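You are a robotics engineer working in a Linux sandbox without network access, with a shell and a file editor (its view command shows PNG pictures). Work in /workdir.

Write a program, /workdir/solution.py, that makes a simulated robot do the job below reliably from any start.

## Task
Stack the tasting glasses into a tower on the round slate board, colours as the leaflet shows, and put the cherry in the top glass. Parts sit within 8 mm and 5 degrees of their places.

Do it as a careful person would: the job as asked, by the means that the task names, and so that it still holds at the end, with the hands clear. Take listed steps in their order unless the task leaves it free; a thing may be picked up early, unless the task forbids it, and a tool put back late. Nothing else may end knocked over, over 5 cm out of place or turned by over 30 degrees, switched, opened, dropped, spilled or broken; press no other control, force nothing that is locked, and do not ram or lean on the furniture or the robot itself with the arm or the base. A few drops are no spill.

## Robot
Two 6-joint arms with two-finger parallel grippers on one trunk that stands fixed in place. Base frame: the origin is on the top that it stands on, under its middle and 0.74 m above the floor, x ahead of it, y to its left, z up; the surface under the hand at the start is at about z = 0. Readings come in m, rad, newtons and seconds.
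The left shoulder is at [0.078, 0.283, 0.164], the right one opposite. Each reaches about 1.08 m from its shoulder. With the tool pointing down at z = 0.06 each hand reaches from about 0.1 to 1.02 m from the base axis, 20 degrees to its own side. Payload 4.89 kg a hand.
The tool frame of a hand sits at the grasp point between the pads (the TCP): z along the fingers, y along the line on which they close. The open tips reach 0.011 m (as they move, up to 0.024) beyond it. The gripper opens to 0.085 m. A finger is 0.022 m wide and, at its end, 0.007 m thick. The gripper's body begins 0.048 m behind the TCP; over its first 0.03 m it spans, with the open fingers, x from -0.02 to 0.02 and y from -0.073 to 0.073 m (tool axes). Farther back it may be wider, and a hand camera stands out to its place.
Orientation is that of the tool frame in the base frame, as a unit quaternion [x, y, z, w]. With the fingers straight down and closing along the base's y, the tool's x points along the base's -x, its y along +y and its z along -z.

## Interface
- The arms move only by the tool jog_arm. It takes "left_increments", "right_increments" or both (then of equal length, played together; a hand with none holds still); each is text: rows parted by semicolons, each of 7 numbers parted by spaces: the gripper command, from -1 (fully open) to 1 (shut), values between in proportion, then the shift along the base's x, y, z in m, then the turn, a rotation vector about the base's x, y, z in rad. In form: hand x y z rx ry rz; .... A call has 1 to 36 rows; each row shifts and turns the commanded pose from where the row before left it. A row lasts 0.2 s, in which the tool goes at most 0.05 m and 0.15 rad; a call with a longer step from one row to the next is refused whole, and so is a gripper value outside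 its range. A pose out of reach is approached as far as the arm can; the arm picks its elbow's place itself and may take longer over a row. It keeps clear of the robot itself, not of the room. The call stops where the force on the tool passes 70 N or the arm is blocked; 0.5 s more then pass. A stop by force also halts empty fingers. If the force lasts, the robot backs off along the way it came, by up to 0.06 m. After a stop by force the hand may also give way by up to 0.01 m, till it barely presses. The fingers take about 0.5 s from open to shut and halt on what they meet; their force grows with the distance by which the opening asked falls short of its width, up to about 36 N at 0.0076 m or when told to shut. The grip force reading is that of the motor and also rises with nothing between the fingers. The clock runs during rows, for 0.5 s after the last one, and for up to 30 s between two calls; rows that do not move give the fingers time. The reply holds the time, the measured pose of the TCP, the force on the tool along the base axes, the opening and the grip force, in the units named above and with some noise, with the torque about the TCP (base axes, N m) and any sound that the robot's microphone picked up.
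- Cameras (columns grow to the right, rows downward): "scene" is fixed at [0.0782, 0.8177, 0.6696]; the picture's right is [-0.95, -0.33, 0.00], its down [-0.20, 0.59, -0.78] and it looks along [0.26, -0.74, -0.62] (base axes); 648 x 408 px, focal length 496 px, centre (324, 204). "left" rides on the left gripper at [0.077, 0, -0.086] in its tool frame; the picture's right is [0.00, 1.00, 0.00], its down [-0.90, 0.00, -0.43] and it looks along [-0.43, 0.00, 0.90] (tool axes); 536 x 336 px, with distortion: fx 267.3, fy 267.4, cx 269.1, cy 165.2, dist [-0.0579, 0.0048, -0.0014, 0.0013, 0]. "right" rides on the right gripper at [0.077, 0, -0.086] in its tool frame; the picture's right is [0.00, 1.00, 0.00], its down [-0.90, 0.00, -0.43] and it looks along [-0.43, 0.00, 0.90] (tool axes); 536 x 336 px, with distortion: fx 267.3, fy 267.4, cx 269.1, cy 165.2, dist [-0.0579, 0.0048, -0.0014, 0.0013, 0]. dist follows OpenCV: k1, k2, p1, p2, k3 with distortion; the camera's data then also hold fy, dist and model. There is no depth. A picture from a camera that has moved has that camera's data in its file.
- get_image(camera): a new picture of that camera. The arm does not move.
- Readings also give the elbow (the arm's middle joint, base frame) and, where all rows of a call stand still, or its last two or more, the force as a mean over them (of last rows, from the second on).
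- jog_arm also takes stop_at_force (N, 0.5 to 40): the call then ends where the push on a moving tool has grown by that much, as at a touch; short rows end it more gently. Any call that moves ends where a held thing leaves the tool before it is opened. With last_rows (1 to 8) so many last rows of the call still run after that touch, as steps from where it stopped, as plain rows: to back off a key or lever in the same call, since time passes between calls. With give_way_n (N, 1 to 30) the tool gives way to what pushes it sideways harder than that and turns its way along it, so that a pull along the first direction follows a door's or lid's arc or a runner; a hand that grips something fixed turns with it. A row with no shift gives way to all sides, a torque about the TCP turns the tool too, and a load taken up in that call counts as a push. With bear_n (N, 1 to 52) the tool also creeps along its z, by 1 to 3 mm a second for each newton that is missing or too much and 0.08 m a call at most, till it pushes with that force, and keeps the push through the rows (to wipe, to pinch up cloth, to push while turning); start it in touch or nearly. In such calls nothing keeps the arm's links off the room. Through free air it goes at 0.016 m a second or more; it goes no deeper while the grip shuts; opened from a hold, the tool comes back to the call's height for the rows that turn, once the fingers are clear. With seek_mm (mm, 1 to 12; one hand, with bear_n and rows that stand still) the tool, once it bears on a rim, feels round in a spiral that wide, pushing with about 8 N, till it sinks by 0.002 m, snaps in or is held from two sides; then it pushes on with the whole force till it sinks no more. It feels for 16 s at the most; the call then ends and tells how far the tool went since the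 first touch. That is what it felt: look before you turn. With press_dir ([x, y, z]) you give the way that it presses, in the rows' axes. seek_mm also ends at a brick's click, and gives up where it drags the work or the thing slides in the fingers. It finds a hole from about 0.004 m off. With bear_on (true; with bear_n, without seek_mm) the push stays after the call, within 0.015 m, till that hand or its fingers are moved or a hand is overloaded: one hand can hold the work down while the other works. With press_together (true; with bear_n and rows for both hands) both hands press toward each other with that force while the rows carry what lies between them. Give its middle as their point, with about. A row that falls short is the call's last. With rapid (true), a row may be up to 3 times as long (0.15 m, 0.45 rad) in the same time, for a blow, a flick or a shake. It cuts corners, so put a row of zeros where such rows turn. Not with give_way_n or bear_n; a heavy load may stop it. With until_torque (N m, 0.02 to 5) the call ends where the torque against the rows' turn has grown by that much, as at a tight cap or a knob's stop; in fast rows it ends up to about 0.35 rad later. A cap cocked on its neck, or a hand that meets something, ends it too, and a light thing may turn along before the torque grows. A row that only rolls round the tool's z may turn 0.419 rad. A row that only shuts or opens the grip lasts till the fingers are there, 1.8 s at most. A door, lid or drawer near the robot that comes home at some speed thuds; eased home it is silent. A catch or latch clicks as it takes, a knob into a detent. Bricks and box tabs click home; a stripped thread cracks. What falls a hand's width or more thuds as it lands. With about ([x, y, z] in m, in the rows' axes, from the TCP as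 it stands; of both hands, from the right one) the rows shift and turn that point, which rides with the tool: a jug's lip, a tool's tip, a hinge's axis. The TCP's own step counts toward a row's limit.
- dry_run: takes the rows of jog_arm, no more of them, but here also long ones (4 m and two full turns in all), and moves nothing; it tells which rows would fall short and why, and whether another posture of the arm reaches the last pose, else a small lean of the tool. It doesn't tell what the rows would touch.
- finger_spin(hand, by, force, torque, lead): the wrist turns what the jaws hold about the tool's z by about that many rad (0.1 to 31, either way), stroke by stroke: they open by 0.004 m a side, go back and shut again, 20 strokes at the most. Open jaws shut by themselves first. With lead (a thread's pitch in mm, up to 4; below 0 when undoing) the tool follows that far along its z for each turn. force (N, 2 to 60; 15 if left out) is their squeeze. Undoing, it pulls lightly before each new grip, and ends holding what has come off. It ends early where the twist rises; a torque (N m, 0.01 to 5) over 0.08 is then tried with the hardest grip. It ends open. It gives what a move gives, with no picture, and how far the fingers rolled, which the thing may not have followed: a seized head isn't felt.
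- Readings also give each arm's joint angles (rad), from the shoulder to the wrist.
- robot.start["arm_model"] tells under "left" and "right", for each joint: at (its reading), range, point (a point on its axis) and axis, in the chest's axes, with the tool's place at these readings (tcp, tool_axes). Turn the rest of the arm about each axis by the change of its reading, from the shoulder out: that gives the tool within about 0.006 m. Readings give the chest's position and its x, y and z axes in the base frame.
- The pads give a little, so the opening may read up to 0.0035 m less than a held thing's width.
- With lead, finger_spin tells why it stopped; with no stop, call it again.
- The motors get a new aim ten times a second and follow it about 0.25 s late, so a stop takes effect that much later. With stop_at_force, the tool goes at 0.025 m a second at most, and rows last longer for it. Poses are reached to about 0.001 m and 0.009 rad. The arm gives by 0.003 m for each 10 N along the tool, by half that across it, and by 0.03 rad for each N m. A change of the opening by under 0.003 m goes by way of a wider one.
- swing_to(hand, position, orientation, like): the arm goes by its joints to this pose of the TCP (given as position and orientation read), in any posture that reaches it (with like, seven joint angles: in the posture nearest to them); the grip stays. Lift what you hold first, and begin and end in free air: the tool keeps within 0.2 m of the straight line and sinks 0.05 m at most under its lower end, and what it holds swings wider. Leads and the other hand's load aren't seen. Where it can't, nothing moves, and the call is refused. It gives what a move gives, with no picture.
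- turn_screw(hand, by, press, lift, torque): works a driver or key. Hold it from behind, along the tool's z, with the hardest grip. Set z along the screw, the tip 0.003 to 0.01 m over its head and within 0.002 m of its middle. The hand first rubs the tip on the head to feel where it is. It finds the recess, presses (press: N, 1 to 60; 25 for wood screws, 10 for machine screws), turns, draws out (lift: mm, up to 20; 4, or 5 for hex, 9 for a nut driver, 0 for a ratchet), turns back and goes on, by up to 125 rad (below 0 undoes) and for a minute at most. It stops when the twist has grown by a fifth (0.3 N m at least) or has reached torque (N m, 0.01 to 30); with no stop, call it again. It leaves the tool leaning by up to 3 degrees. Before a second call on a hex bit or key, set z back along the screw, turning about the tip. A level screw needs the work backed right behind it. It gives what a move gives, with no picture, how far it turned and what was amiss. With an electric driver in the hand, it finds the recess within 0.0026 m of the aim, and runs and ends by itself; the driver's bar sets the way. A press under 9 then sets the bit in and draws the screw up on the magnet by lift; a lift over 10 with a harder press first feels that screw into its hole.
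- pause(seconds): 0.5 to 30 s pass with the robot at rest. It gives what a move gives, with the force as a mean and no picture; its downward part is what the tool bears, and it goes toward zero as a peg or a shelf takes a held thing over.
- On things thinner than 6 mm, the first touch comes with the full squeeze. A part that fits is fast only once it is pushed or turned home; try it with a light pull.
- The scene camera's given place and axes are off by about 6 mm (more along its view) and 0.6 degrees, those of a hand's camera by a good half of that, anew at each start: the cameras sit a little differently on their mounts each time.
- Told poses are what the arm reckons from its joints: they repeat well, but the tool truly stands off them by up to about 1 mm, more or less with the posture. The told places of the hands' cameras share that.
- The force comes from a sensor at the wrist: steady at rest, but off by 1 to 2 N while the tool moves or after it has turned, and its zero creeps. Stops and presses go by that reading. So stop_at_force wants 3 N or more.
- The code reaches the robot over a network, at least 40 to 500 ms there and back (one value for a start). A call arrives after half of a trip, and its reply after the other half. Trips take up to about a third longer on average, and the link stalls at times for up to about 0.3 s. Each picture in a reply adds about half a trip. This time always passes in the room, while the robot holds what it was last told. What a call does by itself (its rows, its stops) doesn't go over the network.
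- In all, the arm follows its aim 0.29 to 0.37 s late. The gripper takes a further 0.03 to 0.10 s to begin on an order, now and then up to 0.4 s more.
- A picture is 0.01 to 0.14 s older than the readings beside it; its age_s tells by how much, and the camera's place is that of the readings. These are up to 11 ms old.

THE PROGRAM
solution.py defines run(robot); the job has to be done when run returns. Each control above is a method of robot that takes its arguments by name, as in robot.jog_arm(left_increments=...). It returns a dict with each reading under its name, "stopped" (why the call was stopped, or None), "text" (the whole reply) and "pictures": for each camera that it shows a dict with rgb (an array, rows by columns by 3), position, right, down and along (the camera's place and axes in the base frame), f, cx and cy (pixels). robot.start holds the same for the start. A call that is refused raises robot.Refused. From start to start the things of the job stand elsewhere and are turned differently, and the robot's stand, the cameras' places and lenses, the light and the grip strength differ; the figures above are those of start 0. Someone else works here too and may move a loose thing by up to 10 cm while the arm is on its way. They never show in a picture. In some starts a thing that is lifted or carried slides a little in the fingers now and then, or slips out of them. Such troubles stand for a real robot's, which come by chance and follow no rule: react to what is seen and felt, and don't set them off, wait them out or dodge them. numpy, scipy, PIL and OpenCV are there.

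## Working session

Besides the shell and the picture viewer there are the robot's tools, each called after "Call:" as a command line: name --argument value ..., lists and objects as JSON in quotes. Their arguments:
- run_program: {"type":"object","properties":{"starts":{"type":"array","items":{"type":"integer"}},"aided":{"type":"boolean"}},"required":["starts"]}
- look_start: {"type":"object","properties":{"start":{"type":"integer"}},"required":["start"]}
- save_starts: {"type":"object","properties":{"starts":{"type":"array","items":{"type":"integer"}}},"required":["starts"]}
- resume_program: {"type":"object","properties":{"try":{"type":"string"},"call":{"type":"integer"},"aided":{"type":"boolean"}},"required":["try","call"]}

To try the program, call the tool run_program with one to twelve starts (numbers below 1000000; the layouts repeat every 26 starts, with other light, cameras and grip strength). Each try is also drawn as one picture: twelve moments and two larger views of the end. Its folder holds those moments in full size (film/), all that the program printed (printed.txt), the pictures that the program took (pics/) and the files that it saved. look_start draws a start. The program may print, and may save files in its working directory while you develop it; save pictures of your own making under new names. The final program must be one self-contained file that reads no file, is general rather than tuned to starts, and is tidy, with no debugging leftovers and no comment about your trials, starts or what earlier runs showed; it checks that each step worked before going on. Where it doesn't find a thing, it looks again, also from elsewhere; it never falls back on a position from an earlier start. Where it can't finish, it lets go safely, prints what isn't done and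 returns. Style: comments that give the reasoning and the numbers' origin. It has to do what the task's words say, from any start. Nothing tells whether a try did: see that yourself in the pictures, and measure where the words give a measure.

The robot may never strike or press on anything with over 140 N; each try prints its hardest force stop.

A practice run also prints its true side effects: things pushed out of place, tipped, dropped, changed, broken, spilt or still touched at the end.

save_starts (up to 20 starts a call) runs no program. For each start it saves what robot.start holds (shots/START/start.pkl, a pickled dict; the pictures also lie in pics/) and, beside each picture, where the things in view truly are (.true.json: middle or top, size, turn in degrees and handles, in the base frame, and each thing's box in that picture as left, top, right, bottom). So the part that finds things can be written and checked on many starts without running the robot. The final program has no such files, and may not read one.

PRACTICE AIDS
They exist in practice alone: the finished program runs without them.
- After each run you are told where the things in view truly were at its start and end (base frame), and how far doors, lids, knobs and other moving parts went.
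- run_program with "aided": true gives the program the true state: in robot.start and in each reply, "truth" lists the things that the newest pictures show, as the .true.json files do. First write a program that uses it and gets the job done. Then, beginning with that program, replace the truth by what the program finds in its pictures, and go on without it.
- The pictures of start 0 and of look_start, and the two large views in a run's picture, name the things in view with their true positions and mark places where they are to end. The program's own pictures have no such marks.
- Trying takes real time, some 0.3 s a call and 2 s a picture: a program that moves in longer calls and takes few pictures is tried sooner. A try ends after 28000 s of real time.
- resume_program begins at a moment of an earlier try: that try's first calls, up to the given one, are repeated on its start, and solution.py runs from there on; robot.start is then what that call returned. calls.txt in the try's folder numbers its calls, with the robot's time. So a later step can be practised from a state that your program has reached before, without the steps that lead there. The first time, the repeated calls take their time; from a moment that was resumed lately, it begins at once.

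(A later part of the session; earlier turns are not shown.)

```bash
cd /workdir && cat src/10_model.py src/20_arm.py
```

```text
import itertools

import cv2
import numpy as np
from scipy import ndimage
from scipy.optimize import least_squares, linear_sum_assignment
from scipy.spatial.transform import Rotation

UP = np.array([0.0, 0.0, 1.0])

# ---------------------------------------------------------------------------
# The things of the job (metres; sizes as measured on the things themselves)
# ---------------------------------------------------------------------------

GLASS_HEIGHT, RIM_RADIUS, FOOT_RADIUS, WALL = 0.060, 0.026, 0.021, 0.0023
TAPER = np.arctan2(RIM_RADIUS - FOOT_RADIUS, GLASS_HEIGHT)    # also the rise of a lying glass's axis
LYING_HEIGHT = (RIM_RADIUS + FOOT_RADIUS) / 2 * np.cos(TAPER)    # of its middle
GLASS_FLOOR = 0.009     # thickness of its base
BOARD_RADIUS, BOARD_TOP = 0.117, 0.009
RING_RADIUS, RING_PITCH = 0.024, 0.062    # the six white rings on the slate
CHERRY_RADIUS, CHERRY_HEIGHT = 0.0115, 0.020
LEAFLET_WIDTH, LEAFLET_DEPTH, LEAFLET_TOP = 0.420, 0.193, 0.265
STEP_ICONS = np.array([[0.463, 0.125], [0.703, 0.125], [0.942, 0.125], [0.224, 0.567]])    # shares of the page
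TABLE_X, TABLE_Y = (-0.09, 0.73), (-0.85, 0.85)    # the table's side edges are looked for within TABLE_Y
COLOURS = ("blue", "clear", "green", "red")

# Every round thing is a cut cone: radius at the foot, radius at the top, height.
SHAPES = {
    "glass": (FOOT_RADIUS, RIM_RADIUS, GLASS_HEIGHT),
    "cherry": (CHERRY_RADIUS, CHERRY_RADIUS, CHERRY_HEIGHT),
    "dish": (0.030, 0.043, 0.013),
    "board": (BOARD_RADIUS, BOARD_RADIUS, BOARD_TOP),
}


def unit(v):
    return v / np.maximum(np.linalg.norm(v, axis=-1, keepdims=True), 1e-12)


def wrap(angle):
    return (angle + np.pi) % (2 * np.pi) - np.pi


def level(angle):
    """The horizontal unit vector(s) with this bearing."""
    angle = np.asarray(angle, float)
    return np.stack([np.cos(angle), np.sin(angle), np.zeros_like(angle)], -1)


def bearing(v):
    return np.arctan2(v[..., 1], v[..., 0])


def apart(a, b):
    """Distance as seen from above."""
    return np.linalg.norm(np.asarray(a)[..., :2] - np.asarray(b)[..., :2], axis=-1)


class Thing:
    """A round thing. Its axis runs from the foot to the mouth."""

    def __init__(self, kind, middle, axis=UP, colour=None):
        self.kind, self.colour = kind, colour
        self.middle, self.axis = np.array(middle, float), np.array(axis, float)

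    def distance(self, points):
        """How far points are from its surface; negative inside."""
        foot, top, height = SHAPES[self.kind]
        offset = points - self.middle
        along = offset @ self.axis
        across = np.sqrt(np.maximum((offset ** 2).sum(-1) - along ** 2, 0))
        side = across - (foot + (top - foot) * np.clip(along / height + 0.5, 0, 1))
        end = np.abs(along) - height / 2
        outside = np.hypot(np.maximum(side, 0), np.maximum(end, 0))
        return outside + np.minimum(np.maximum(side, end), 0)

    def corners(self):
        """Points round both ends; their hull is the thing."""
        foot, top, height = SHAPES[self.kind]
        first = unit(np.cross(self.axis, np.eye(3)[np.abs(self.axis).argmin()]))
        ring = level(np.arange(24) * np.pi / 12) @ [first, np.cross(self.axis, first), self.axis]
        return self.middle + np.vstack([top * ring + self.axis * height / 2, foot * ring - self.axis * height / 2])


class Board(Thing):
    """The slate. `turn` is the bearing of one corner ring from its middle."""

    def __init__(self, x, y, turn):
        super().__init__("board", [x, y, BOARD_TOP / 2])
        self.turn = turn

    def places(self):
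        """The middles of the ten glasses, in the leaflet's order: the three inner
        rings, the three corners, the three hollows between them, the top."""
        corners = level(self.turn + np.arange(3) * 2 * np.pi / 3) * RING_PITCH / np.sqrt(3)
        tier = UP * GLASS_HEIGHT
        offsets = np.vstack([-corners, 2 * corners, corners + tier, 2 * tier])
        return self.middle + UP * (BOARD_TOP + GLASS_HEIGHT) / 2 + offsets

    def rings(self):
        return self.places()[:6] - UP * GLASS_HEIGHT / 2


class Leaflet:
    """An A3 sheet that leans back on a stand. `foot` is the middle of its lower
    edge and `turn` the bearing in which it leans away from the reader."""

    LENGTH, SLOPE = 0.297, np.radians(62)

    def __init__(self, x, y, turn):
        self.foot, self.turn = np.array([x, y, 0.0]), turn
        self.back, self.right = level(turn), level(turn - np.pi / 2)
        self.rise = self.back * np.cos(self.SLOPE) + UP * np.sin(self.SLOPE)

    def point(self, across, down):
        """The point at these shares of the page, counted from its top left corner."""
        across, down = np.asarray(across, float)[..., None], np.asarray(down, float)[..., None]
        return (self.foot + self.right * (across - 0.5) * LEAFLET_WIDTH
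                + self.rise * (1 - down) * self.LENGTH)

    def corners(self):
        """Points along the edges of sheet and stand."""
        run = np.linspace(0, 1, 9)
        return np.vstack([self.point(run, 0 * run), self.point(run, 0 * run + 1),
                          self.point(run, 0 * run + 1) + self.back * LEAFLET_DEPTH])

    def distance(self, points):
        offset = points - self.foot
        depth = offset @ self.back
        profile = np.max([offset @ np.cross(self.right, self.rise), -depth,
                          depth - LEAFLET_DEPTH, offset[..., 2] - LEAFLET_TOP], axis=0)
        side = np.abs(offset @ self.right) - LEAFLET_WIDTH / 2
        outside = np.hypot(np.maximum(profile, 0), np.maximum(side, 0))
        return outside + np.minimum(np.maximum(profile, side), 0)


class Wall:
    """The wall behind the table."""

    def __init__(self, x):
        self.x = x

    def distance(self, points):
        return self.x - points[..., 0]


class Table:
    """What is known of the things on the table."""

    def __init__(self):
        self.board = None
        self.leaflet = None
        self.things = []
        self.sides = TABLE_Y    # its right and left edge

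    def wall(self):
        """The wall, as near as it can be: a little behind the leaflet's stand or, until
        that is found, just beyond where the hands start."""
        return Wall(0.68 if self.leaflet is None else self.leaflet.corners()[:, 0].max() + 0.035)

    def solids(self):
        return [s for s in (self.wall(), self.board, self.leaflet, *self.things) if s is not None]

    def holds(self, places, inset):
        """Whether places are on the table top, this far in from its edges."""
        x, y = places[..., 0], places[..., 1]
        return np.min([x - TABLE_X[0], self.wall().x - x, y - self.sides[0], self.sides[1] - y], axis=0) > inset

    def ground(self, places):
        """The height of what a loose thing would rest on there."""
        return np.where(apart(places, self.board.middle) < BOARD_RADIUS, BOARD_TOP, 0.0)


# ---------------------------------------------------------------------------
# The robot's body
#
# A pose of a hand is [x, y, z, yaw, tilt]; the fingers always close along a
# horizontal line. At tilt 0 they point down and the camera looks toward the
# bearing `yaw`. A positive tilt swings the finger tips toward that bearing,
# which puts the camera on the low side.
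# ---------------------------------------------------------------------------

FULLY_OPEN = 0.085
LONGEST_SLIDE = 0.028   # a gripped rim has this much pad below it
CAMERA_IN_TOOL, CAMERA_PITCH = np.array([0.077, 0.0, -0.086]), 0.446   # from the data sheet


def tool_axes(poses):
    """The tool's x, y and z axes as the columns of a matrix, for one or many poses."""
    poses = np.asarray(poses, float)
    ahead, tilt = level(poses[..., 3]), poses[..., 4, None]
    return np.stack([-ahead * np.cos(tilt) - UP * np.sin(tilt),
                     level(poses[..., 3] + np.pi / 2),
                     ahead * np.sin(tilt) - UP * np.cos(tilt)], -1)


def pose_at(point, yaw, tilt=0.0):
    return np.array([*point, yaw, tilt], float)


def shifted(pose, shift):
    moved = np.array(pose, float)
    moved[..., :3] += shift
    return moved


def at_height(pose, z):
    moved = np.array(pose, float)
    moved[..., 2] = z
    return moved


def tip_reach(opening):
    """How far the finger tips stand beyond the TCP; the linkage pushes them out as it shuts."""
    return np.interp(opening, [0.0, 0.025, 0.05, 0.07, FULLY_OPEN], [0.024, 0.0238, 0.021, 0.0165, 0.011])


class Balls:
    """A solid as a cluster of balls. Centres are (..., ball, 3); `margins` is the
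    room that each ball is to keep from everything else."""

    def __init__(self, centres, radii, margins):
        self.centres, self.radii, self.margins = centres, radii, margins

    @classmethod
    def rod(cls, a, b, radius, count, margin=0.012):
        a, b = np.broadcast_arrays(np.asarray(a, float), np.asarray(b, float))
        centres = a[..., None, :] + (b - a)[..., None, :] * np.linspace(0, 1, count)[:, None]
        return cls(centres, np.full(count, radius), np.full(count, margin))

    def __add__(self, other):
        return type(self)(np.concatenate([self.centres, other.centres], -2),
                          np.r_[self.radii, other.radii], np.r_[self.margins, other.margins])

    def carried(self, poses):
        """These balls, given in the tool's frame, at each of the poses."""
        centres = poses[:, None, :3] + self.centres @ tool_axes(poses).transpose(0, 2, 1)
        return Balls(centres, self.radii, self.margins)

    def distance(self, points):
        square = ((points ** 2).sum(-1)[..., None] + (self.centres ** 2).sum(-1)[..., None, :]
                  - 2 * points @ np.swapaxes(self.centres, -1, -2))
        return (np.sqrt(np.maximum(square, 0)) - self.radii).min(-1)

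    def room(self, obstacle):
        """The least distance to the obstacle beyond the margins."""
        return (obstacle.distance(self.centres) - self.radii - self.margins).min(-1)


class Limb(Balls):
    """A part of an arm."""


def guarded(room):
    """Room between two limbs. The controller halts them 1 to 2.5 cm apart, so it counts for less."""
    return (room - 0.008) * 0.3


# The camera mast between the arms: foot, bracket, and the pole that leans backward.
MAST = (Balls.rod([0, 0, 0.015], [0, 0, 0.04], 0.052, 2)
        + Balls.rod([0.05, 0, 0.1], [-0.09, 0, 0.1], 0.032, 6)
        + Balls.rod([0, 0, 0.1], [-0.16, 0, 0.78], 0.028, 20))


def hand_balls(opening):
    """Gripper, fingers and camera in the tool's frame (data sheet and side views of the hand)."""
    balls = (Balls.rod([0, 0, -0.14], [0, 0, -0.085], 0.041, 3, 0.006)
             + Balls.rod([0.045, 0, -0.125], [0.082, 0, -0.1], 0.036, 2, 0.008))
    tip = tip_reach(opening)
    for side in (-1, 1):
        pad, knuckle = side * opening / 2, side * (opening / 2 + 0.015)
        balls += Balls.rod([0, knuckle, tip - 0.048], [0, side * 0.058, -0.066], 0.02, 3, 0.003)
        for x in (-0.006, 0.006):
            balls += Balls.rod([x, pad + side * 0.007, tip - 0.012],
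                               [x, pad + side * 0.007, tip - 0.034], 0.0075, 3, 0.002)
            balls += Balls.rod([x, pad + side * 0.0035, tip - 0.005], 0, 0.0055, 1, 0.002)
    return balls


class Arm:
    """One arm's shape and inverse kinematics, in the posture that it starts in:
    elbow up, the shoulder's offset toward the other arm, the wrist's link forward."""

    def __init__(self, name, start):
        model = start["arm_model"][name]
        self.name, self.side = name, 1 if name == "left" else -1
        base, shoulder, _, elbow, forearm_end, corner, _ = np.array(model["point"])
        inward = -self.side * np.array(model["axis"][1])

        def length(v):
            return np.linalg.norm(v - inward * (v @ inward))

        self.base = base + start["chest position"]
        self.upper, self.fore = length(elbow - shoulder), length(forearm_end - elbow)
        self.offset = (corner - base) @ inward
        self.link = abs((model["tcp"] - corner) @ model["axis"][5])
        self.hand = np.linalg.norm(np.cross(model["tcp"] - corner, model["axis"][5]))
        self.limits = np.array(model["range"])[[0, 1, 3, 4, 5, 6]] + [0.08, -0.08]
        # Also keep off the stretched elbow and the straight wrist, where joints race.
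        self.limits[2, 0], self.limits[4] = 0.3, [0.45, np.pi - 0.45]
        self.column = (Limb.rod(self.base * [1, 1, 0.1], self.base * [1, 1, 0.3], 0.078, 2)
                       + Limb.rod(self.base - 0.07 * UP, self.base + 0.02 * UP, 0.066, 3))
        self.asked = FULLY_OPEN     # the opening last asked of the fingers
        self.load = None            # what they hold, as a Thing in the tool's frame
        self.gripped = None         # the same as it was first gripped, before any sliding
        self.mount = np.zeros(6)    # shift and turn of the camera off its told place
        self.read(start)

    def read(self, reply):
        self.rotation = Rotation.from_quat(reply[self.name + "_orientation"])
        _, y, z = self.rotation.as_matrix().T
        yaw = bearing(y) - np.pi / 2
        self.pose = pose_at(reply[self.name + "_position"], yaw, np.arctan2(z @ level(yaw), -z[2]))
        self.width = reply[self.name + "_width"]
        self.force = np.array(reply[self.name + "_wrist_force"])

    def heading(self, poses):
        """The bearing of the upright plane in which the arm folds."""
        wrist = poses[..., :3] - self.hand * tool_axes(poses)[..., 2]
        spread = np.maximum(apart(wrist, self.base), self.offset)
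        return wrap(bearing(wrist - self.base) + self.side * np.arcsin(self.offset / spread))

    def unwound(self, poses):
        """The poses with their yaw counted from the middle of the last joint's range,
        so that going from one to another never crosses that joint's stop."""
        poses = np.array(poses, float)
        heading = self.heading(poses)
        poses[..., 3] = heading + wrap(poses[..., 3] - heading)
        return poses

    def posture(self, poses):
        """For each pose: how far the joints are from their limits (a radian counts as
        0.15 m of room), and upper arm, forearm and wrist as balls."""
        axes = tool_axes(poses)
        x, z = axes[..., 0], axes[..., 2]
        wrist = poses[:, :3] - self.hand * z
        heading = self.heading(poses)
        ahead, inward = level(heading), level(heading - self.side * np.pi / 2)
        link = unit(self.side * np.cross(inward, z))
        corner = wrist - self.link * link
        out, up = ((corner - self.base) * ahead).sum(1), corner[:, 2] - self.base[2]
        bend = np.arccos(np.clip((out ** 2 + up ** 2 - self.upper ** 2 - self.fore ** 2)
                                 / (2 * self.upper * self.fore), -1, 1))
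        lean = np.arctan2(out, up) - np.arctan2(self.fore * np.sin(bend), self.upper + self.fore * np.cos(bend))
        joints = np.stack([-self.side * heading, lean, bend,
                           lean + bend + np.arctan2(link[:, 2], (link * ahead).sum(1)),
                           np.arccos((inward * z).sum(1)),
                           np.arctan2((np.cross(link, x) * z).sum(1), -(link * x).sum(1))], 1)
        slack = 0.15 * np.minimum(joints - self.limits[:, 0], self.limits[:, 1] - joints).min(1)
        slack = np.minimum(slack, apart(wrist, self.base) - self.offset - 0.04)   # nearer in, the first joint races
        elbow = self.base + self.upper * (ahead * np.sin(lean)[:, None] + UP * np.cos(lean)[:, None])
        forearm_end = corner - self.offset * inward
        # Radii of the tubes and joint housings, with a little for the gaps between balls.
        upper = (Balls.rod(self.base + 0.05 * inward, self.base + 0.155 * inward, 0.062, 5, 0.0)
                 + Balls.rod(self.base + 0.138 * inward, elbow + 0.138 * inward, 0.056, 9, 0.008)
                 + Balls.rod(elbow + 0.15 * inward, elbow + 0.02 * inward, 0.064, 4))
        fore = Balls.rod(elbow + 0.007 * inward, forearm_end, 0.046, 9)
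        head = (Balls.rod(forearm_end - 0.012 * inward, corner - 0.045 * inward, 0.046, 3)
                + Balls.rod(corner - 0.02 * link, wrist - 0.04 * link, 0.046, 3)
                + Balls.rod(wrist - 0.02 * z, wrist + 0.07 * z, 0.046, 3))
        return slack, upper, fore, head

    def body(self, pose=None):
        """The whole moving arm at one pose, by default where it stands."""
        poses = np.array([self.pose if pose is None else pose])
        _, upper, fore, head = self.posture(poses)
        balls = upper + fore + head + hand_balls(self.width).carried(poses)
        return Limb(balls.centres[0], balls.radii, balls.margins)

    def room(self, poses, obstacles, opening, load=None, alone=True):
        """The room left at each pose; negative where something is too near or out of reach.
        Without `alone`, only the obstacles count, not the arm itself or the table."""
        poses = np.atleast_2d(poses)
        slack, upper, fore, head = self.posture(poses)
        hand = hand_balls(opening).carried(poses)
        bare = fore + head + hand
        if load is not None and load.kind == "glass":
            # A glass is given room for sliding down as far as it can without falling out.
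            hand += Balls.rod(load.middle - (0.012 + LONGEST_SLIDE) * load.axis, load.middle + 0.02 * load.axis,
                              RIM_RADIUS - 0.001, 5, 0.002).carried(poses)
        outer, whole = head + hand, upper + fore + head + hand
        rooms = [guarded(whole.room(o)) if isinstance(o, Limb) else whole.room(o) for o in obstacles]
        if alone:
            # The fingers, the only thin parts, may come right down to the table.
            above = (bare.centres[..., 2] - bare.radii - bare.margins * (bare.radii > 0.01)).min(1)
            rooms += [slack, np.where(above > 0, 1, above - 0.002), hand.room(fore),
                      guarded(outer.room(self.column)), guarded(outer.room(upper))]
        return np.min(rooms, axis=0)


# ---------------------------------------------------------------------------
# Moving
# ---------------------------------------------------------------------------

# Metres per row of 0.2 s; the controller takes 0.05 m and 0.15 rad at most.
BRISK, CAREFUL, LIFTING, SLOW, FEELING, CREEP = 0.045, 0.03, 0.02, 0.012, 0.005, 0.001
TURN_STEP = 0.135


def trace(waypoints, step):
    """Poses, one per row, along straight legs that each start and end softly."""
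    poses = [np.array([waypoints[0]], float)]
    for a, b in zip(waypoints, waypoints[1:]):
        rows = max(np.linalg.norm(b[:3] - a[:3]) / step, np.linalg.norm(b[3:] - a[3:]) / TURN_STEP)
        if rows < 1e-6:
            continue
        speeds = np.r_[0.4, np.ones(int(np.ceil(max(rows - 0.8, 0)))), 0.4]
        poses.append(a + (b - a) * (np.cumsum(speeds) / speeds.sum())[:, None])
    return np.vstack(poses)


def rows_for(arm, poses):
    """The rows of jog_arm that lead from where the arm stands through the poses."""
    rotations = Rotation.concatenate([arm.rotation, Rotation.from_matrix(tool_axes(poses))])
    turns = (rotations[1:] * rotations[:-1].inv()).as_rotvec()
    shifts = np.diff(np.vstack([arm.pose[:3], poses[:, :3]]), axis=0)
    return np.hstack([shifts, turns])


def increments(arm, rows):
    command = 1 - 2 * arm.asked / FULLY_OPEN
    return {arm.name + "_increments": ";".join(" ".join(f"{v:.6f}" for v in (command, *row)) for row in rows)}


class Trouble(Exception):
    """A step did not work out; the job looks again and tries anew."""


class Body:
    """Both arms, and the calls that move them."""

    def __init__(self, robot):
        self.robot = robot
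        self.arms = [Arm("left", robot.start), Arm("right", robot.start)]
        # The fixed camera may stand within an arm's reach.
        self.fixtures = MAST + Balls.rod(robot.start["pictures"]["scene"]["position"], 0, 0.09, 1)

    def other(self, arm):
        return self.arms[1 - self.arms.index(arm)]

    def accepts(self, arm, waypoints):
        """Whether the controller would take the arm through these waypoints."""
        poses = trace(arm.unwound([arm.pose, *waypoints]), BRISK)
        corner = np.linalg.norm(poses[:, None, :3] - np.array(waypoints)[:, :3], axis=2).min(1) < 1e-6
        keep = np.arange(len(poses)) % (len(poses) // 20 + 1) == 0
        keep |= corner & ~(np.roll(corner, 1) & np.roll(corner, -1))
        try:
            reply = self.robot.dry_run(**increments(arm, rows_for(arm, poses[keep])))
        except self.robot.Refused:
            return False
        return "short" not in reply["text"]

    def jog(self, arm, rows, **options):
        """Play rows, 36 to a call. Returns why the arm stopped early, or None."""
        for first in range(0, len(rows), 36):
            try:
                reply = self.robot.jog_arm(**increments(arm, rows[first:first + 36]), **options)
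            except self.robot.Refused as refusal:
                raise Trouble(f"a move was refused: {refusal}") from refusal
            for each in self.arms:
                each.read(reply)
            if reply["stopped"]:
                return reply["stopped"]
        return None

    def follow(self, arm, waypoints, step=BRISK, **options):
        poses = trace(arm.unwound([arm.pose, *waypoints]), step)
        # The last pose twice: the arm lags 0.3 s and has to be at rest for a picture.
        return self.jog(arm, rows_for(arm, np.vstack([poses[1:], poses[-1:]])), **options)

    def set_fingers(self, arm, opening, rows=1):
        """Bring the fingers to an opening, in several stages if it is to be gentle."""
        for arm.asked in np.linspace(arm.asked, opening, rows + 1)[1:]:
            self.jog(arm, np.zeros((1, 6)))
```

```bash
cd /workdir && cat src/30_vision.py
```

```text
# ---------------------------------------------------------------------------
# Seeing
#
# All shapes are known, so a thing is found by laying its outline over the
# pictures and moving it until it runs along their edges.
# ---------------------------------------------------------------------------

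SURE = 0.5      # true outlines agree with the edges by 0.6 to 0.9, chance ones by under 0.4


def blur(image, sigma):
    return cv2.GaussianBlur(image, (0, 0), sigma)


def sample(image, pixels):
    """The image's values at (..., 2) pixel places; 0 outside it."""
    flat = pixels.reshape(-1, 2).astype(np.float32)
    padded = np.pad(flat, ((0, -len(flat) % 1024), (0, 0))).reshape(-1, 1024, 2)    # remap wants short rows
    values = cv2.remap(image, padded, None, cv2.INTER_LINEAR)
    return values.reshape(-1, *image.shape[2:])[:len(flat)].reshape(pixels.shape[:-1] + image.shape[2:])


def grid(*axes):
    """All combinations of the values, one to a row."""
    return np.stack(np.meshgrid(*axes, indexing="ij"), -1).reshape(-1, len(axes))


def spread(reach, step):
    return np.arange(-np.ceil(reach / step), np.ceil(reach / step) + 1) * step


def climb(score, start, step, rounds):
    """Refine a guess on ever finer grids around it. Returns the values and their score."""
    best, moves = np.array(start, float), grid(*[[0, -1, 1]] * len(start)) * step
    for _ in range(rounds):
        for _ in range(4):
            scores = score(best + moves)
            best = best + moves[scores.argmax()]
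            if scores.argmax() == 0:
                break
        moves = moves / 2
    return best, scores.max()


class View:
    """One picture of a hand camera, with the maps that the fitting reads."""

    def __init__(self, picture, arm, robot_parts):
        self.picture, self.arm, self.robot_parts = picture, arm, robot_parts
        self.pose = arm.pose.copy()
        self.focal = np.array([picture["f"], picture.get("fy", picture["f"])])
        self.centre = np.array([picture["cx"], picture["cy"]])
        self.lens = np.array(picture.get("dist", np.zeros(5)), float)
        self.size = picture["rgb"].shape[:2]
        # Ratios of the colour channels don't change in a shadow. The table is warmer than
        # even a clear glass, by about 0.1 in log(red / blue). The 8 quietens the dark parts.
        red, green, blue = np.log(blur(picture["rgb"].astype(np.float32), 0.8) + 8).transpose(2, 0, 1)
        self.light = (red + green + blue) / 3
        self.tint = np.dstack([red - blue, green - (red + blue) / 2])
        self.lines = cv2.morphologyEx(self.light, cv2.MORPH_TOPHAT, np.ones((9, 9), np.uint8))
        self.edge_maps = {}
        self.aim()

    def aim(self):
        """Place the camera by the arm's present idea of its mount, and mask the robot."""
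        told = np.array([self.picture[key] for key in ("right", "down", "along")]).T
        self.position, self.axes = self.mounted(self.arm.mount)
        coarse = grid(np.arange(0.5, self.size[0], 2), np.arange(0.5, self.size[1], 2))[:, ::-1]
        rays = unit(self.rays(coarse) @ self.axes.T).astype(np.float32)
        offsets = (self.robot_parts.centres - self.position).astype(np.float32)
        tangent = (offsets ** 2).sum(1) - (self.robot_parts.radii + 0.002) ** 2
        shown = (tangent > 0.035 ** 2) & (offsets @ told[:, 2] > 0)     # not the camera's own housing
        ranges = np.sqrt(tangent[shown]).astype(np.float32)
        nearest = np.where(rays @ offsets[shown].T > ranges, ranges, 9).min(1, initial=9)
        self.free, self.robot_range = self.enlarged(nearest == 9), nearest
        ground = self.position + rays * (self.position[2] / np.maximum(-rays[:, 2:], 1e-3))
        self.over_table = self.enlarged((np.abs(ground[:, 0] - 0.3) < 0.38) & (np.abs(ground[:, 1]) < 0.65))
        self.stain_map = None

    def mounted(self, mount):
        """The camera's place and axes if it sits off its mount by this shift and turn."""
        told = np.array([self.picture[key] for key in ("right", "down", "along")]).T
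        return self.picture["position"] + told @ mount[:3], told @ Rotation.from_rotvec(mount[3:]).as_matrix()

    def enlarged(self, coarse):
        image = coarse.reshape((self.size[0] + 1) // 2, -1).astype(np.float32)
        return cv2.resize(image, self.size[::-1])

    def rays(self, pixels):
        """The directions of pixels, in the camera's axes."""
        ideal = cv2.undistortPoints(((pixels - self.centre) / self.focal)[:, None], np.eye(3), self.lens)
        return np.c_[ideal[:, 0], np.ones(len(pixels))]

    def project(self, points):
        local = ((points - self.position) @ self.axes).astype(np.float32)
        depth = np.maximum(local[..., 2], 1e-3)
        # The lens model only holds a little beyond the picture's border.
        x, y = np.clip(local[..., 0] / depth, -1.6, 1.6), np.clip(local[..., 1] / depth, -1.2, 1.2)
        k1, k2, p1, p2, k3 = self.lens.tolist()
        r2 = x * x + y * y
        gain = 1 + r2 * (k1 + r2 * (k2 + r2 * k3)) + 2 * p1 * y + 2 * p2 * x
        return np.stack([x * gain + p2 * r2, y * gain + p1 * r2], -1) * self.focal + self.centre

    def edges(self, width):
        """Edge directions as doubled angles, smeared over about `width` pixels. A faint edge
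        counts as much as a strong one, once it stands out from the grain."""
        if not self.edge_maps:
            channels = np.dstack([self.light, 2.5 * blur(self.tint, 0.8)])
            gx, gy = (cv2.Sobel(channels, cv2.CV_32F, *order) / 8 for order in ((1, 0), (0, 1)))
            power = (gx * gx + gy * gy).sum(2)
            floor = 3 * np.median(power) + 0.01 ** 2
            self.edge_maps[0] = (np.dstack([(gy * gy - gx * gx).sum(2), -2 * (gx * gy).sum(2)])
                                 / (power + floor)[..., None])
        width = int(min(width, 6))
        if width not in self.edge_maps:
            self.edge_maps[width] = blur(self.edge_maps[0], width) * np.float32(np.hypot(1, width / 2))
        return self.edge_maps[width]

    def silhouette(self, solids, grow=0):
        mask = np.zeros(self.size, np.uint8)
        for solid in solids:
            corners = solid.corners()
            corners = corners[(corners - self.position) @ self.axes[:, 2] > 0.01]
            if len(corners) > 2:
                cv2.fillConvexPoly(mask, cv2.convexHull(self.project(corners).round().astype(np.int32)), 1)
        return cv2.dilate(mask, np.ones((2 * grow + 1,) * 2, np.uint8))

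    def window(self, place, table, ignore=None):
        """The part of the picture through which a thing at this place can show. A known
        thing (`ignore`) is also looked for where it has the robot behind it."""
        def hides(thing):
            rise = thing.middle[2] - place[2]
            nearer = apart(thing.middle, self.position) < apart(place, self.position)
            return thing is not ignore and thing.kind == "glass" and (rise > 0.045 or (rise > -0.045 and nearer))
        screens = [thing for thing in table.things if hides(thing)]
        if table.leaflet is not None and table.leaflet.distance(np.linspace(place, self.position, 20)).min() < 0.02:
            screens.append(table.leaflet)
        before = self.robot_range > np.linalg.norm(place - self.position) + 0.03
        return (self.free if ignore is None else self.enlarged(before)) * (1 - self.silhouette(screens, 2))

    def off_lines(self, board):
        """0 along the slate's painted rings and its edge, which can pass for parts of a clear glass."""
        mask = np.ones(self.size, np.uint8)
        edge = board.middle + UP * BOARD_TOP / 2 + BOARD_RADIUS * level(np.arange(96) * np.pi / 48)
        for ring in (*ring_points(*board.middle[:2], board.turn), edge):
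            depth = (ring - self.position) @ self.axes[:, 2]
            if depth.min() > 0.02:    # the paint is 2 mm wide, and its edges blur over 2 pixels more on each side
                cv2.polylines(mask, [self.project(ring).round().astype(np.int32)], True, 0,
                              int(4 + 0.002 * self.focal[0] / depth.mean()))
        return mask

    def stains(self, table):
        """0 where the picture shows bare table or slate, up to 1 where it shows something else."""
        if self.stain_map is None:
            tint = blur(self.tint, 1.2)
            slate = self.silhouette([table.board], 2)
            bare = self.free * self.over_table * (1 - slate) * (1 - self.silhouette([table.leaflet], 4)) > 0.9
            self.table_tint = np.median(tint[bare] if bare.any() else tint.reshape(-1, 2), axis=0)
            # The lamps differ in colour, so the table's tint drifts slowly across the picture.
            local = self.table_tint
            for limit in (0.09, 0.04):
                weight = (bare & (np.linalg.norm(tint - local, axis=2) < limit)).astype(np.float32)[..., None]
                small = cv2.resize(np.dstack([(tint - self.table_tint) * weight, weight]), None,
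                                   fx=0.25, fy=0.25, interpolation=cv2.INTER_AREA)
                smooth = cv2.resize(blur(small, 2.5 / self.position[2]), self.size[::-1])
                local = self.table_tint + smooth[..., :2] / (smooth[..., 2:] + 1e-3)
            self.stain_map = np.clip((np.linalg.norm(tint - local, axis=2) - 0.025) / 0.03, 0, 1)
            # On the dark slate things show as brighter or tinted; the thin rings are left out.
            self.stain_map[slate > 0] = 0
            slate = cv2.erode(slate, np.ones((13, 13), np.uint8)) > 0
            grey = (slate & (self.free > 0.9) & (self.silhouette(table.things) == 0)
                    & (np.linalg.norm(tint - self.table_tint, axis=2) < 0.45))
            if grey.sum() > 500:
                light = self.light - self.lines
                dark = grey & (light <= np.percentile(light[grey], 70))
                odd = np.maximum((light - np.median(light[dark])) / 0.45,
                                 np.linalg.norm(tint - np.median(tint[dark], axis=0), axis=2) / 0.2)
                self.stain_map[slate] = np.clip(2 * odd - 1.5, 0, 1)[slate]
        return self.stain_map

    def agreement(self, points, steps, window, tolerance=0.0):
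        """How well short strokes (..., stroke, 3) lie on edges, give or take `tolerance` metres.
        Returns the sum of the agreement and the share in sight, both per length of all strokes."""
        pixels = self.project(points)
        stroke = self.project(points + 0.1 * steps) - pixels
        length = np.linalg.norm(stroke, axis=-1) + 1e-9
        x, y = stroke[..., 0] / length, stroke[..., 1] / length
        distance = np.linalg.norm(points.reshape(-1, 3)[::7].mean(0) - self.position)
        edge = sample(self.edges(tolerance * self.focal[0] / distance), pixels)
        weight = sample(window, pixels) * length / length.sum(-1, keepdims=True)
        return (weight * (edge[..., 0] * (x * x - y * y) + edge[..., 1] * 2 * x * y)).sum(-1), weight.sum(-1)


def outline(kind, middles, axes, eye):
    """The visible edges of a round thing as strokes (places and steps), for many guesses at once."""
    foot, top, height = SHAPES[kind]
    sight = eye - middles + 1e-7
    if kind == "cherry":        # a ball shows as a disc that faces the eye
        axes, foot, top, height = unit(sight + [1e-5, 0, 0]), 0.0, 0.97 * top, 1e-6
    along = (sight * axes).sum(1, keepdims=True)
    near = sight - along * axes
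    across = np.linalg.norm(near, axis=1, keepdims=True)
    near = (near / across)[:, None]
    side = np.cross(axes[:, None], near)
    # The wall faces the eye up to this angle on either side of its nearest line.
    limit = np.arccos(np.clip(((foot + top) / 2 + (top - foot) * along / height) / across, -1, 1))[..., None]
    angle = np.linspace(-np.pi, np.pi, 36, endpoint=False)[:, None] + np.pi / 36
    radial = near * np.cos(angle) + side * np.sin(angle)
    around = (side * np.cos(angle) - near * np.sin(angle)) * 2 * np.pi / 36
    middles, axes, along = middles[:, None], axes[:, None], along[..., None]
    points, steps = [], []
    for radius, end in ((top, 1), (foot, -1)):
        points.append(middles + end * axes * height / 2 + radius * radial)
        steps.append(radius * around * ((end * along > height / 2) | (np.abs(angle) < limit)))
    if kind == "glass" and np.linalg.norm(sight.mean(0)) < 0.22:
        # From this near the rim shows as two edges on the side toward the eye.
        points.append(middles + axes * height / 2 + (top - WALL) * radial)
        steps.append(top * around * ((along > height / 2) & (np.abs(angle) < 1.2)))
    for sign in (-1, 1):
        radial = near * np.cos(limit) + sign * side * np.sin(limit)
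        slant = axes * height + radial * (top - foot)
        points.append(middles + radial * (foot + top) / 2 + slant * np.linspace(-0.45, 0.45, 10)[:, None])
        steps.append(np.repeat(slant / 10 * (np.sin(limit) > 1e-3), 10, axis=1))
    return np.concatenate(points, 1), np.concatenate(steps, 1)


class Evidence:
    """What some pictures say about a thing near one place."""

    def __init__(self, views, place, table, ignore=None):
        self.table, self.sources = table, []
        probes = place + grid(*[[-0.02, 0, 0.02]] * 3)
        for view in views:
            if sample(view.free, view.project(probes)).mean() > 0.15:
                unpainted = 1 if table.board in (None, ignore) else view.off_lines(table.board)
                self.sources.append((view, view.window(place, table, ignore) * unpainted))

    def match(self, kind, middles, axes, tolerance=0.0):
        """For each guess, the mean agreement of its outline with the edges (-1 to 1),
        and how many whole outlines' worth of it is in sight."""
        total, seen = np.zeros((2, len(middles)))
        for view, window in self.sources:
            agreement, share = view.agreement(*outline(kind, middles, axes, view.position), window, tolerance)
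            total, seen = total + agreement, seen + share
        return total / (seen + 0.15), seen      # a sliver of an outline proves little

    def fit(self, kind, posed, guesses, step, stiffness=0.0):
        """The thing that fits best. `posed` turns rows of free values into middles and axes;
        `stiffness` is the score that a value has to earn for each unit that it leaves zero."""
        def score(values, tolerance=0.0):
            return self.match(kind, *posed(values), tolerance)[0] - (np.abs(values) * stiffness).sum(1)
        coarse, results = score(guesses, 0.6 * step[0]), []
        for _ in range(3):      # the three best separate guesses
            guess = guesses[coarse.argmax()]
            coarse[(np.abs(guesses - guess) < 1.5 * np.array(step)).all(1)] = -1
            results.append(climb(score, guess, np.array(step) / 2, 3))
        values, _ = max(results, key=lambda result: result[1])
        middles, axes = posed(values[None])
        thing = Thing(kind, middles[0], axes[0])
        (thing.score,), (thing.seen,) = self.match(kind, middles, axes)
        return thing

    def standing(self, kind, place, reach, upright=True, z=None):
        """A thing that stands on one end within `reach` of a place."""
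        def posed(values):
            height = self.table.ground(values) + SHAPES[kind][2] / 2 if z is None else np.full(len(values), z)
            return np.c_[values, height], np.tile(UP if upright else -UP, (len(values), 1))
        step = 0.004 if reach > 0.015 else 0.002
        return self.fit(kind, posed, place[:2] + grid(*[spread(reach, step)] * 2), [step, step])

    def lying(self, place, reach):
        """A glass on its side."""
        def posed(values):
            return (np.c_[values[:, :2], self.table.ground(values) + LYING_HEIGHT],
                    level(values[:, 2]) * np.cos(TAPER) + UP * np.sin(TAPER))
        guesses = np.r_[place[:2], 0] + grid(spread(reach, 0.006), spread(reach, 0.006), np.arange(18) * np.pi / 9)
        return self.fit("glass", posed, guesses, [0.006, 0.006, np.pi / 9])

    def held(self, glass):
        """A glass in the fingers, which may have slid up or down from where it was gripped."""
        def posed(values):
            return glass.middle + values, np.tile(glass.axis, (len(values), 1))
        guesses = grid(spread(0.002, 0.002), spread(0.002, 0.002), np.arange(-0.034, 0.013, 0.002))
        return self.fit("glass", posed, guesses, [0.002] * 3, stiffness=[20, 20, 1])

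    def describe(self, thing):
        """Give the thing its colour, and its contrast: how much more stained it is inside than around."""
        stains, tints = {0.4: [], 0.75: [], 1.35: []}, [np.zeros((1, 2))]
        for view, window in self.sources:
            centre = view.project(thing.middle)
            hull = cv2.convexHull(view.project(thing.corners()).astype(np.float32))[:, 0]
            for scale, found in stains.items():
                pixels = centre + (hull - centre) * scale * (0.85 if thing.kind == "cherry" else 1)
                pixels = pixels[sample(window * view.free, pixels) > 0.9]
                if len(pixels):
                    found += list(sample(view.stains(self.table), pixels))
                    if scale < 1:
                        tints.append(sample(view.tint, pixels) - view.table_tint)
        thing.fill = np.mean(stains[0.4] + stains[0.75] or [0])
        thing.contrast = thing.fill - np.mean(stains[1.35] or [1])
        thing.tints = np.vstack(tints)
        thing.colour = COLOURS[np.argmax(colour_shares(thing.tints) * [1, 0.45, 1, 1])]
        return thing


def colour_shares(tints):
    """Which share of the tints, taken against a neutral ground, has each of the COLOURS.
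    Coloured glass lies well beyond these limits, clear glass under a blue lamp within them."""
    warm, green = tints.T
    is_green, is_red = green > 0.2, (green < -0.25) & (warm > 0)
    is_blue = (warm < -0.65) & ~is_green
    return np.mean([is_blue, ~(is_blue | is_green | is_red), is_green, is_red], axis=1)


def ring_points(x, y, turn, radius=RING_RADIUS):
    """Points on the six rings of a board: (ring, point, 3)."""
    return Board(x, y, turn).rings()[:, None] + radius * level(np.arange(32) * np.pi / 16)


def fit_board(views, near, reach, table):
    """The board whose rings lie best on thin bright lines, and how well they do (0 to 1)."""
    windows = [view.window(np.r_[near[:2], -1.0], table) for view in views]

    def score(values, width):
        points = np.array([ring_points(*row)[:, ::2].reshape(-1, 3) for row in values])
        total, seen = 0, 8
        for view, window, lines in zip(views, windows, maps[width]):
            pixels = view.project(points)
            weight = sample(window, pixels)
            total, seen = total + (weight * sample(lines, pixels)).sum(1), seen + weight.sum(1)
        return total / seen
    maps = {width: [blur(np.minimum(view.lines / 0.6, 1), width) for view in views] for width in (1, 2.5)}
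    guesses = np.r_[near[:2], 0] + grid(spread(reach, 0.004), spread(reach, 0.004), np.arange(30) * np.pi / 45)
    guess = guesses[score(guesses, 2.5).argmax()]
    values, quality = climb(lambda v: score(v, 1), guess, [0.002, 0.002, 0.03], 4)
    return Board(*values), quality


def plan_view(views, maps, windows, z, cell):
    """Maps laid on the level z and averaged. Returns the cells' places, the mean, and the count of views."""
    xs, ys = np.arange(*TABLE_X, cell), np.arange(*TABLE_Y, cell)
    places = grid(xs, ys, [z]).reshape(len(xs), len(ys), 3)
    total, count = np.zeros((2, len(xs), len(ys)), np.float32)
    for view, image, window in zip(views, maps, windows):
        pixels = view.project(places)
        weight = sample(window, pixels)
        total, count = total + weight * sample(image, pixels), count + weight
    return places, total / np.maximum(count, 1e-3), count


def find_board(views, table):
    """The slate is the one large patch that is dark from every side."""
    darks = [(view.light - view.lines < np.percentile(view.light, 75) - 0.6).astype(np.float32) for view in views]
    places, dark, count = plan_view(views, darks, [view.free for view in views], BOARD_TOP, 0.005)
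    radius = np.hypot(*np.mgrid[-28:29, -28:29]) * 0.005
    disc, collar = radius < BOARD_RADIUS, (radius > BOARD_RADIUS) & (radius < 0.14)
    response = cv2.filter2D(np.where(count > 0.5, dark - 0.5, 0), -1, disc / disc.sum() - collar / collar.sum())
    board, quality = fit_board(views, places.reshape(-1, 3)[response.argmax()], 0.012, table)
    return board if quality > 0.3 else None


def calibrate(views, board, table):
    """Find how the hand cameras truly sit, from pictures of the rings taken from several sides.
    Returns the board's exact place, or None if the pictures don't agree on one."""
    sightings = []
    for view in views:
        seen, quality = fit_board([view], board.middle, 0.016, table)
        if quality < 0.3:
            return None
        # Across each ring, the middle of the bright line is found to a fraction of a pixel.
        cuts = view.project(np.array([ring_points(*seen.middle[:2], seen.turn, RING_RADIUS + offset)
                                      for offset in spread(0.0035, 0.00025)]))
        bright = np.exp(sample(view.light, cuts))
        weight = np.maximum(bright - (bright.max(0) + bright.min(0)) / 2, 1e-6)[..., None]
        good = (sample(view.free, cuts).min(0) > 0.99) & (bright.max(0) > 1.5 * np.maximum(bright[0], bright[-1]))
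        ring = apart(seen.rings()[:, None], board.rings()).argmin(1)[np.nonzero(good)[0]]
        if len(ring) < 40:
            return None
        sightings.append((view, view.rays(((weight * cuts).sum(0) / weight.sum(0))[good]), ring))
    arms = list(dict.fromkeys(view.arm for view in views))

    def misses(values):
        rings, mounts, result = Board(*values[:3]).rings(), values[3:].reshape(-1, 6), []
        for view, rays, ring in sightings:
            position, axes = view.mounted(mounts[arms.index(view.arm)])
            rays = rays @ axes.T
            result.append(apart(position + rays * (BOARD_TOP - position[2]) / rays[:, 2:], rings[ring]) - RING_RADIUS)
        # The mounts are good to some 3 mm and 0.3 degrees; that settles what the pictures leave open.
        return np.concatenate(result + [(mounts * np.repeat([0.3, 0.15], 3)).ravel()])
    start = np.r_[board.middle[:2], board.turn, np.zeros(6 * len(arms))]
    solved = least_squares(misses, start, loss="soft_l1", f_scale=0.001, x_scale=0.01)
    if np.percentile(np.abs(solved.fun), 90) > 0.002:       # about two pixels
        return None
    for arm, mount in zip(arms, solved.x[3:].reshape(-1, 6)):
        arm.mount = mount
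    return Board(*solved.x[:3])


def find_leaflet(views):
    """Fit the sheet's border and the frame of its eight panels. It faces the robot from the far side."""
    page, run = Leaflet(0, 0, 0), np.linspace(0.04, 0.96, 12)
    across = [page.point(run, 0 * run + down) for down in (0, 1, 1)]    # the lower edge shows best
    downward = [page.point(0 * run + side, run) for side in (0, 1)]
    points = np.vstack(across + downward)
    steps = 0.03 * np.repeat([page.right] * len(across) + [page.rise] * len(downward), len(run), axis=0)
    inward = unit(np.cross(steps, np.cross(page.right, page.rise)))
    inward *= np.sign(((page.point(0.5, 0.5) - points) * inward).sum(1))[:, None]
    # Paper is colder than the table and brighter than the wall.
    papers = []
    for view in views:
        bright = (view.light > np.percentile(view.light, 50)) & (view.free * view.over_table > 0.9)
        warm = blur(view.tint[..., 0], 1.5)
        cold = np.percentile(warm[bright] if bright.any() else warm, 65) - warm
        papers.append((np.clip((cold - 0.04) / 0.04, 0, 1)
                       * (view.light > np.percentile(view.light, 75) - 0.4)).astype(np.float32))

    def score(values, band, with_edges):
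        turn = Rotation.from_rotvec(values[:, 2:] * UP).as_matrix().transpose(0, 2, 1)
        placed = points @ turn + (values * [1, 1, 0])[:, None]
        total, seen = 0, 0.5
        for view, paper in zip(views, papers):
            inside, outside = (view.project(placed + sign * band * inward @ turn) for sign in (1, -1))
            weight = sample(view.free, inside) * sample(view.free, outside)
            total = total + (weight * (sample(paper, inside) - sample(paper, outside))).mean(1)
            seen = seen + weight.mean(1)
            if with_edges:
                total = total + view.agreement(placed, steps @ turn, view.free, 0.002)[0]
        return total / seen
    guesses = grid(np.arange(0.35, 0.62, 0.02), spread(0.5, 0.025), spread(0.4, 0.1))
    guesses = guesses[np.argsort(-score(guesses, 0.015, False))[:5]]
    guesses = [climb(lambda v: score(v, 0.008, False), guess, [0.01, 0.01, 0.04], 2)[0] for guess in guesses]
    values, quality = max((climb(lambda v: score(v, 0.004, True), guess, [0.003, 0.003, 0.012], 2)
                           for guess in guesses), key=lambda result: result[1])
    leaflet = Leaflet(*values)
    leaflet.score = quality
    return leaflet if quality > 0.4 else None


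def read_colours(view, leaflet):
    """The colours of steps 2 to 5, from the small glass in the top right corner of each panel.
    None if they can't be told."""
    patch = grid(spread(0.012, 0.002), spread(0.025, 0.005))
    paper = view.project(leaflet.point(*grid(np.linspace(0.1, 0.9, 20), np.linspace(0.1, 0.9, 20)).T))
    paper = paper[sample(view.free, paper) > 0.9]
    shares = []
    for corner in STEP_ICONS:
        pixels = view.project(leaflet.point(*(corner + patch).T))
        if sample(view.free, pixels).mean() < 0.7:
            return None
        tints = sample(view.tint, pixels) - np.median(sample(view.tint, paper), axis=0)
        shares.append(colour_shares(tints) * [1, 0.45, 1, 1])
    colours = [COLOURS[i] for i in np.argmax(shares, axis=1)]
    return colours if len(set(colours)) == len(colours) else None


def find_sides(views, table):
    """The table's right and left edge: where the bare top ends."""
    windows = [view.free * (1 - view.silhouette([table.leaflet], 3)) for view in views]
    places, stain, count = plan_view(views, [view.stains(table) for view in views], windows, 0.0, 0.005)
    share = ((count > 0.5) & (stain < 0.4)).sum(0) / np.maximum((count > 0.5).sum(0), 1)
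    strips, _ = ndimage.label(ndimage.binary_closing(share > 0.35, iterations=2))
    ys = places[0, strips == np.bincount(strips)[1:].argmax() + 1, 1] if strips.any() else TABLE_Y
    return ys[0], ys[-1]


def identify(views, place, table):
    """What lies or stands at a place, or None."""
    evidence, options = Evidence(views, place, table), []
    for fit in (lambda: evidence.standing("glass", place, 0.024),
                lambda: evidence.standing("cherry", place, 0.02),
                lambda: evidence.standing("dish", place, 0.032),
                lambda: evidence.standing("glass", place, 0.024, upright=False),
                lambda: evidence.lying(place, 0.018)):
        thing = evidence.describe(fit())
        wrong_colour = thing.colour != {"cherry": "red", "dish": "clear"}.get(thing.kind, thing.colour)
        # True things come to 0.8 and more. The less there is in sight, the more can match by chance.
        thing.merit, chance = thing.score + 0.3 * thing.contrast, 0.64 + 0.13 / max(thing.seen, 0.1)
        if not wrong_colour and thing.fill > 0.6 and thing.contrast > 0.3 and thing.merit > chance:
            options.append(thing)
            if thing.merit > 0.92 and thing.seen > 0.9:
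                break       # beyond doubt
    return max(options, key=lambda thing: thing.merit, default=None)


def find_things(views, table, near=None, reach=0.0):
    """Add to the table whatever the pictures show that isn't known yet, anywhere or near one place."""
    found, tried = [], []
    for _ in range(30):
        windows = [view.free * (1 - view.silhouette([table.leaflet, *table.things], 3)) for view in views]
        places, stain, count = plan_view(views, [view.stains(table) for view in views], windows, 0.02, 0.004)
        solid = np.float32((count > 0.5) & (stain > 0.7))     # a stain that is there from every side
        response = blur(solid, 2.0) * table.holds(places, 0.02) * (1 + 0.05 * np.minimum(count, 3))
        response[table.leaflet.distance(places) < 0] = 0
        if near is not None:
            response[apart(places, near) > reach] = 0
        for place in tried:
            response[apart(places, place) < 0.03] = 0
        if response.max() < 0.25:
            break
        patches, _ = ndimage.label(response > 0.9 * response.max())
        peak = places.reshape(-1, 3)[response.argmax()]
        tried.append(places[(patches == patches.flat[response.argmax()]) & (apart(places, peak) < 0.04)].mean(0))
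        thing = identify(views, tried[-1], table)
        if thing is not None and all(known.distance(thing.middle) > 0.008 or known.kind == "dish" != thing.kind
                                     for known in table.things):
            table.things.append(thing)
            found.append(thing)
    return found
```

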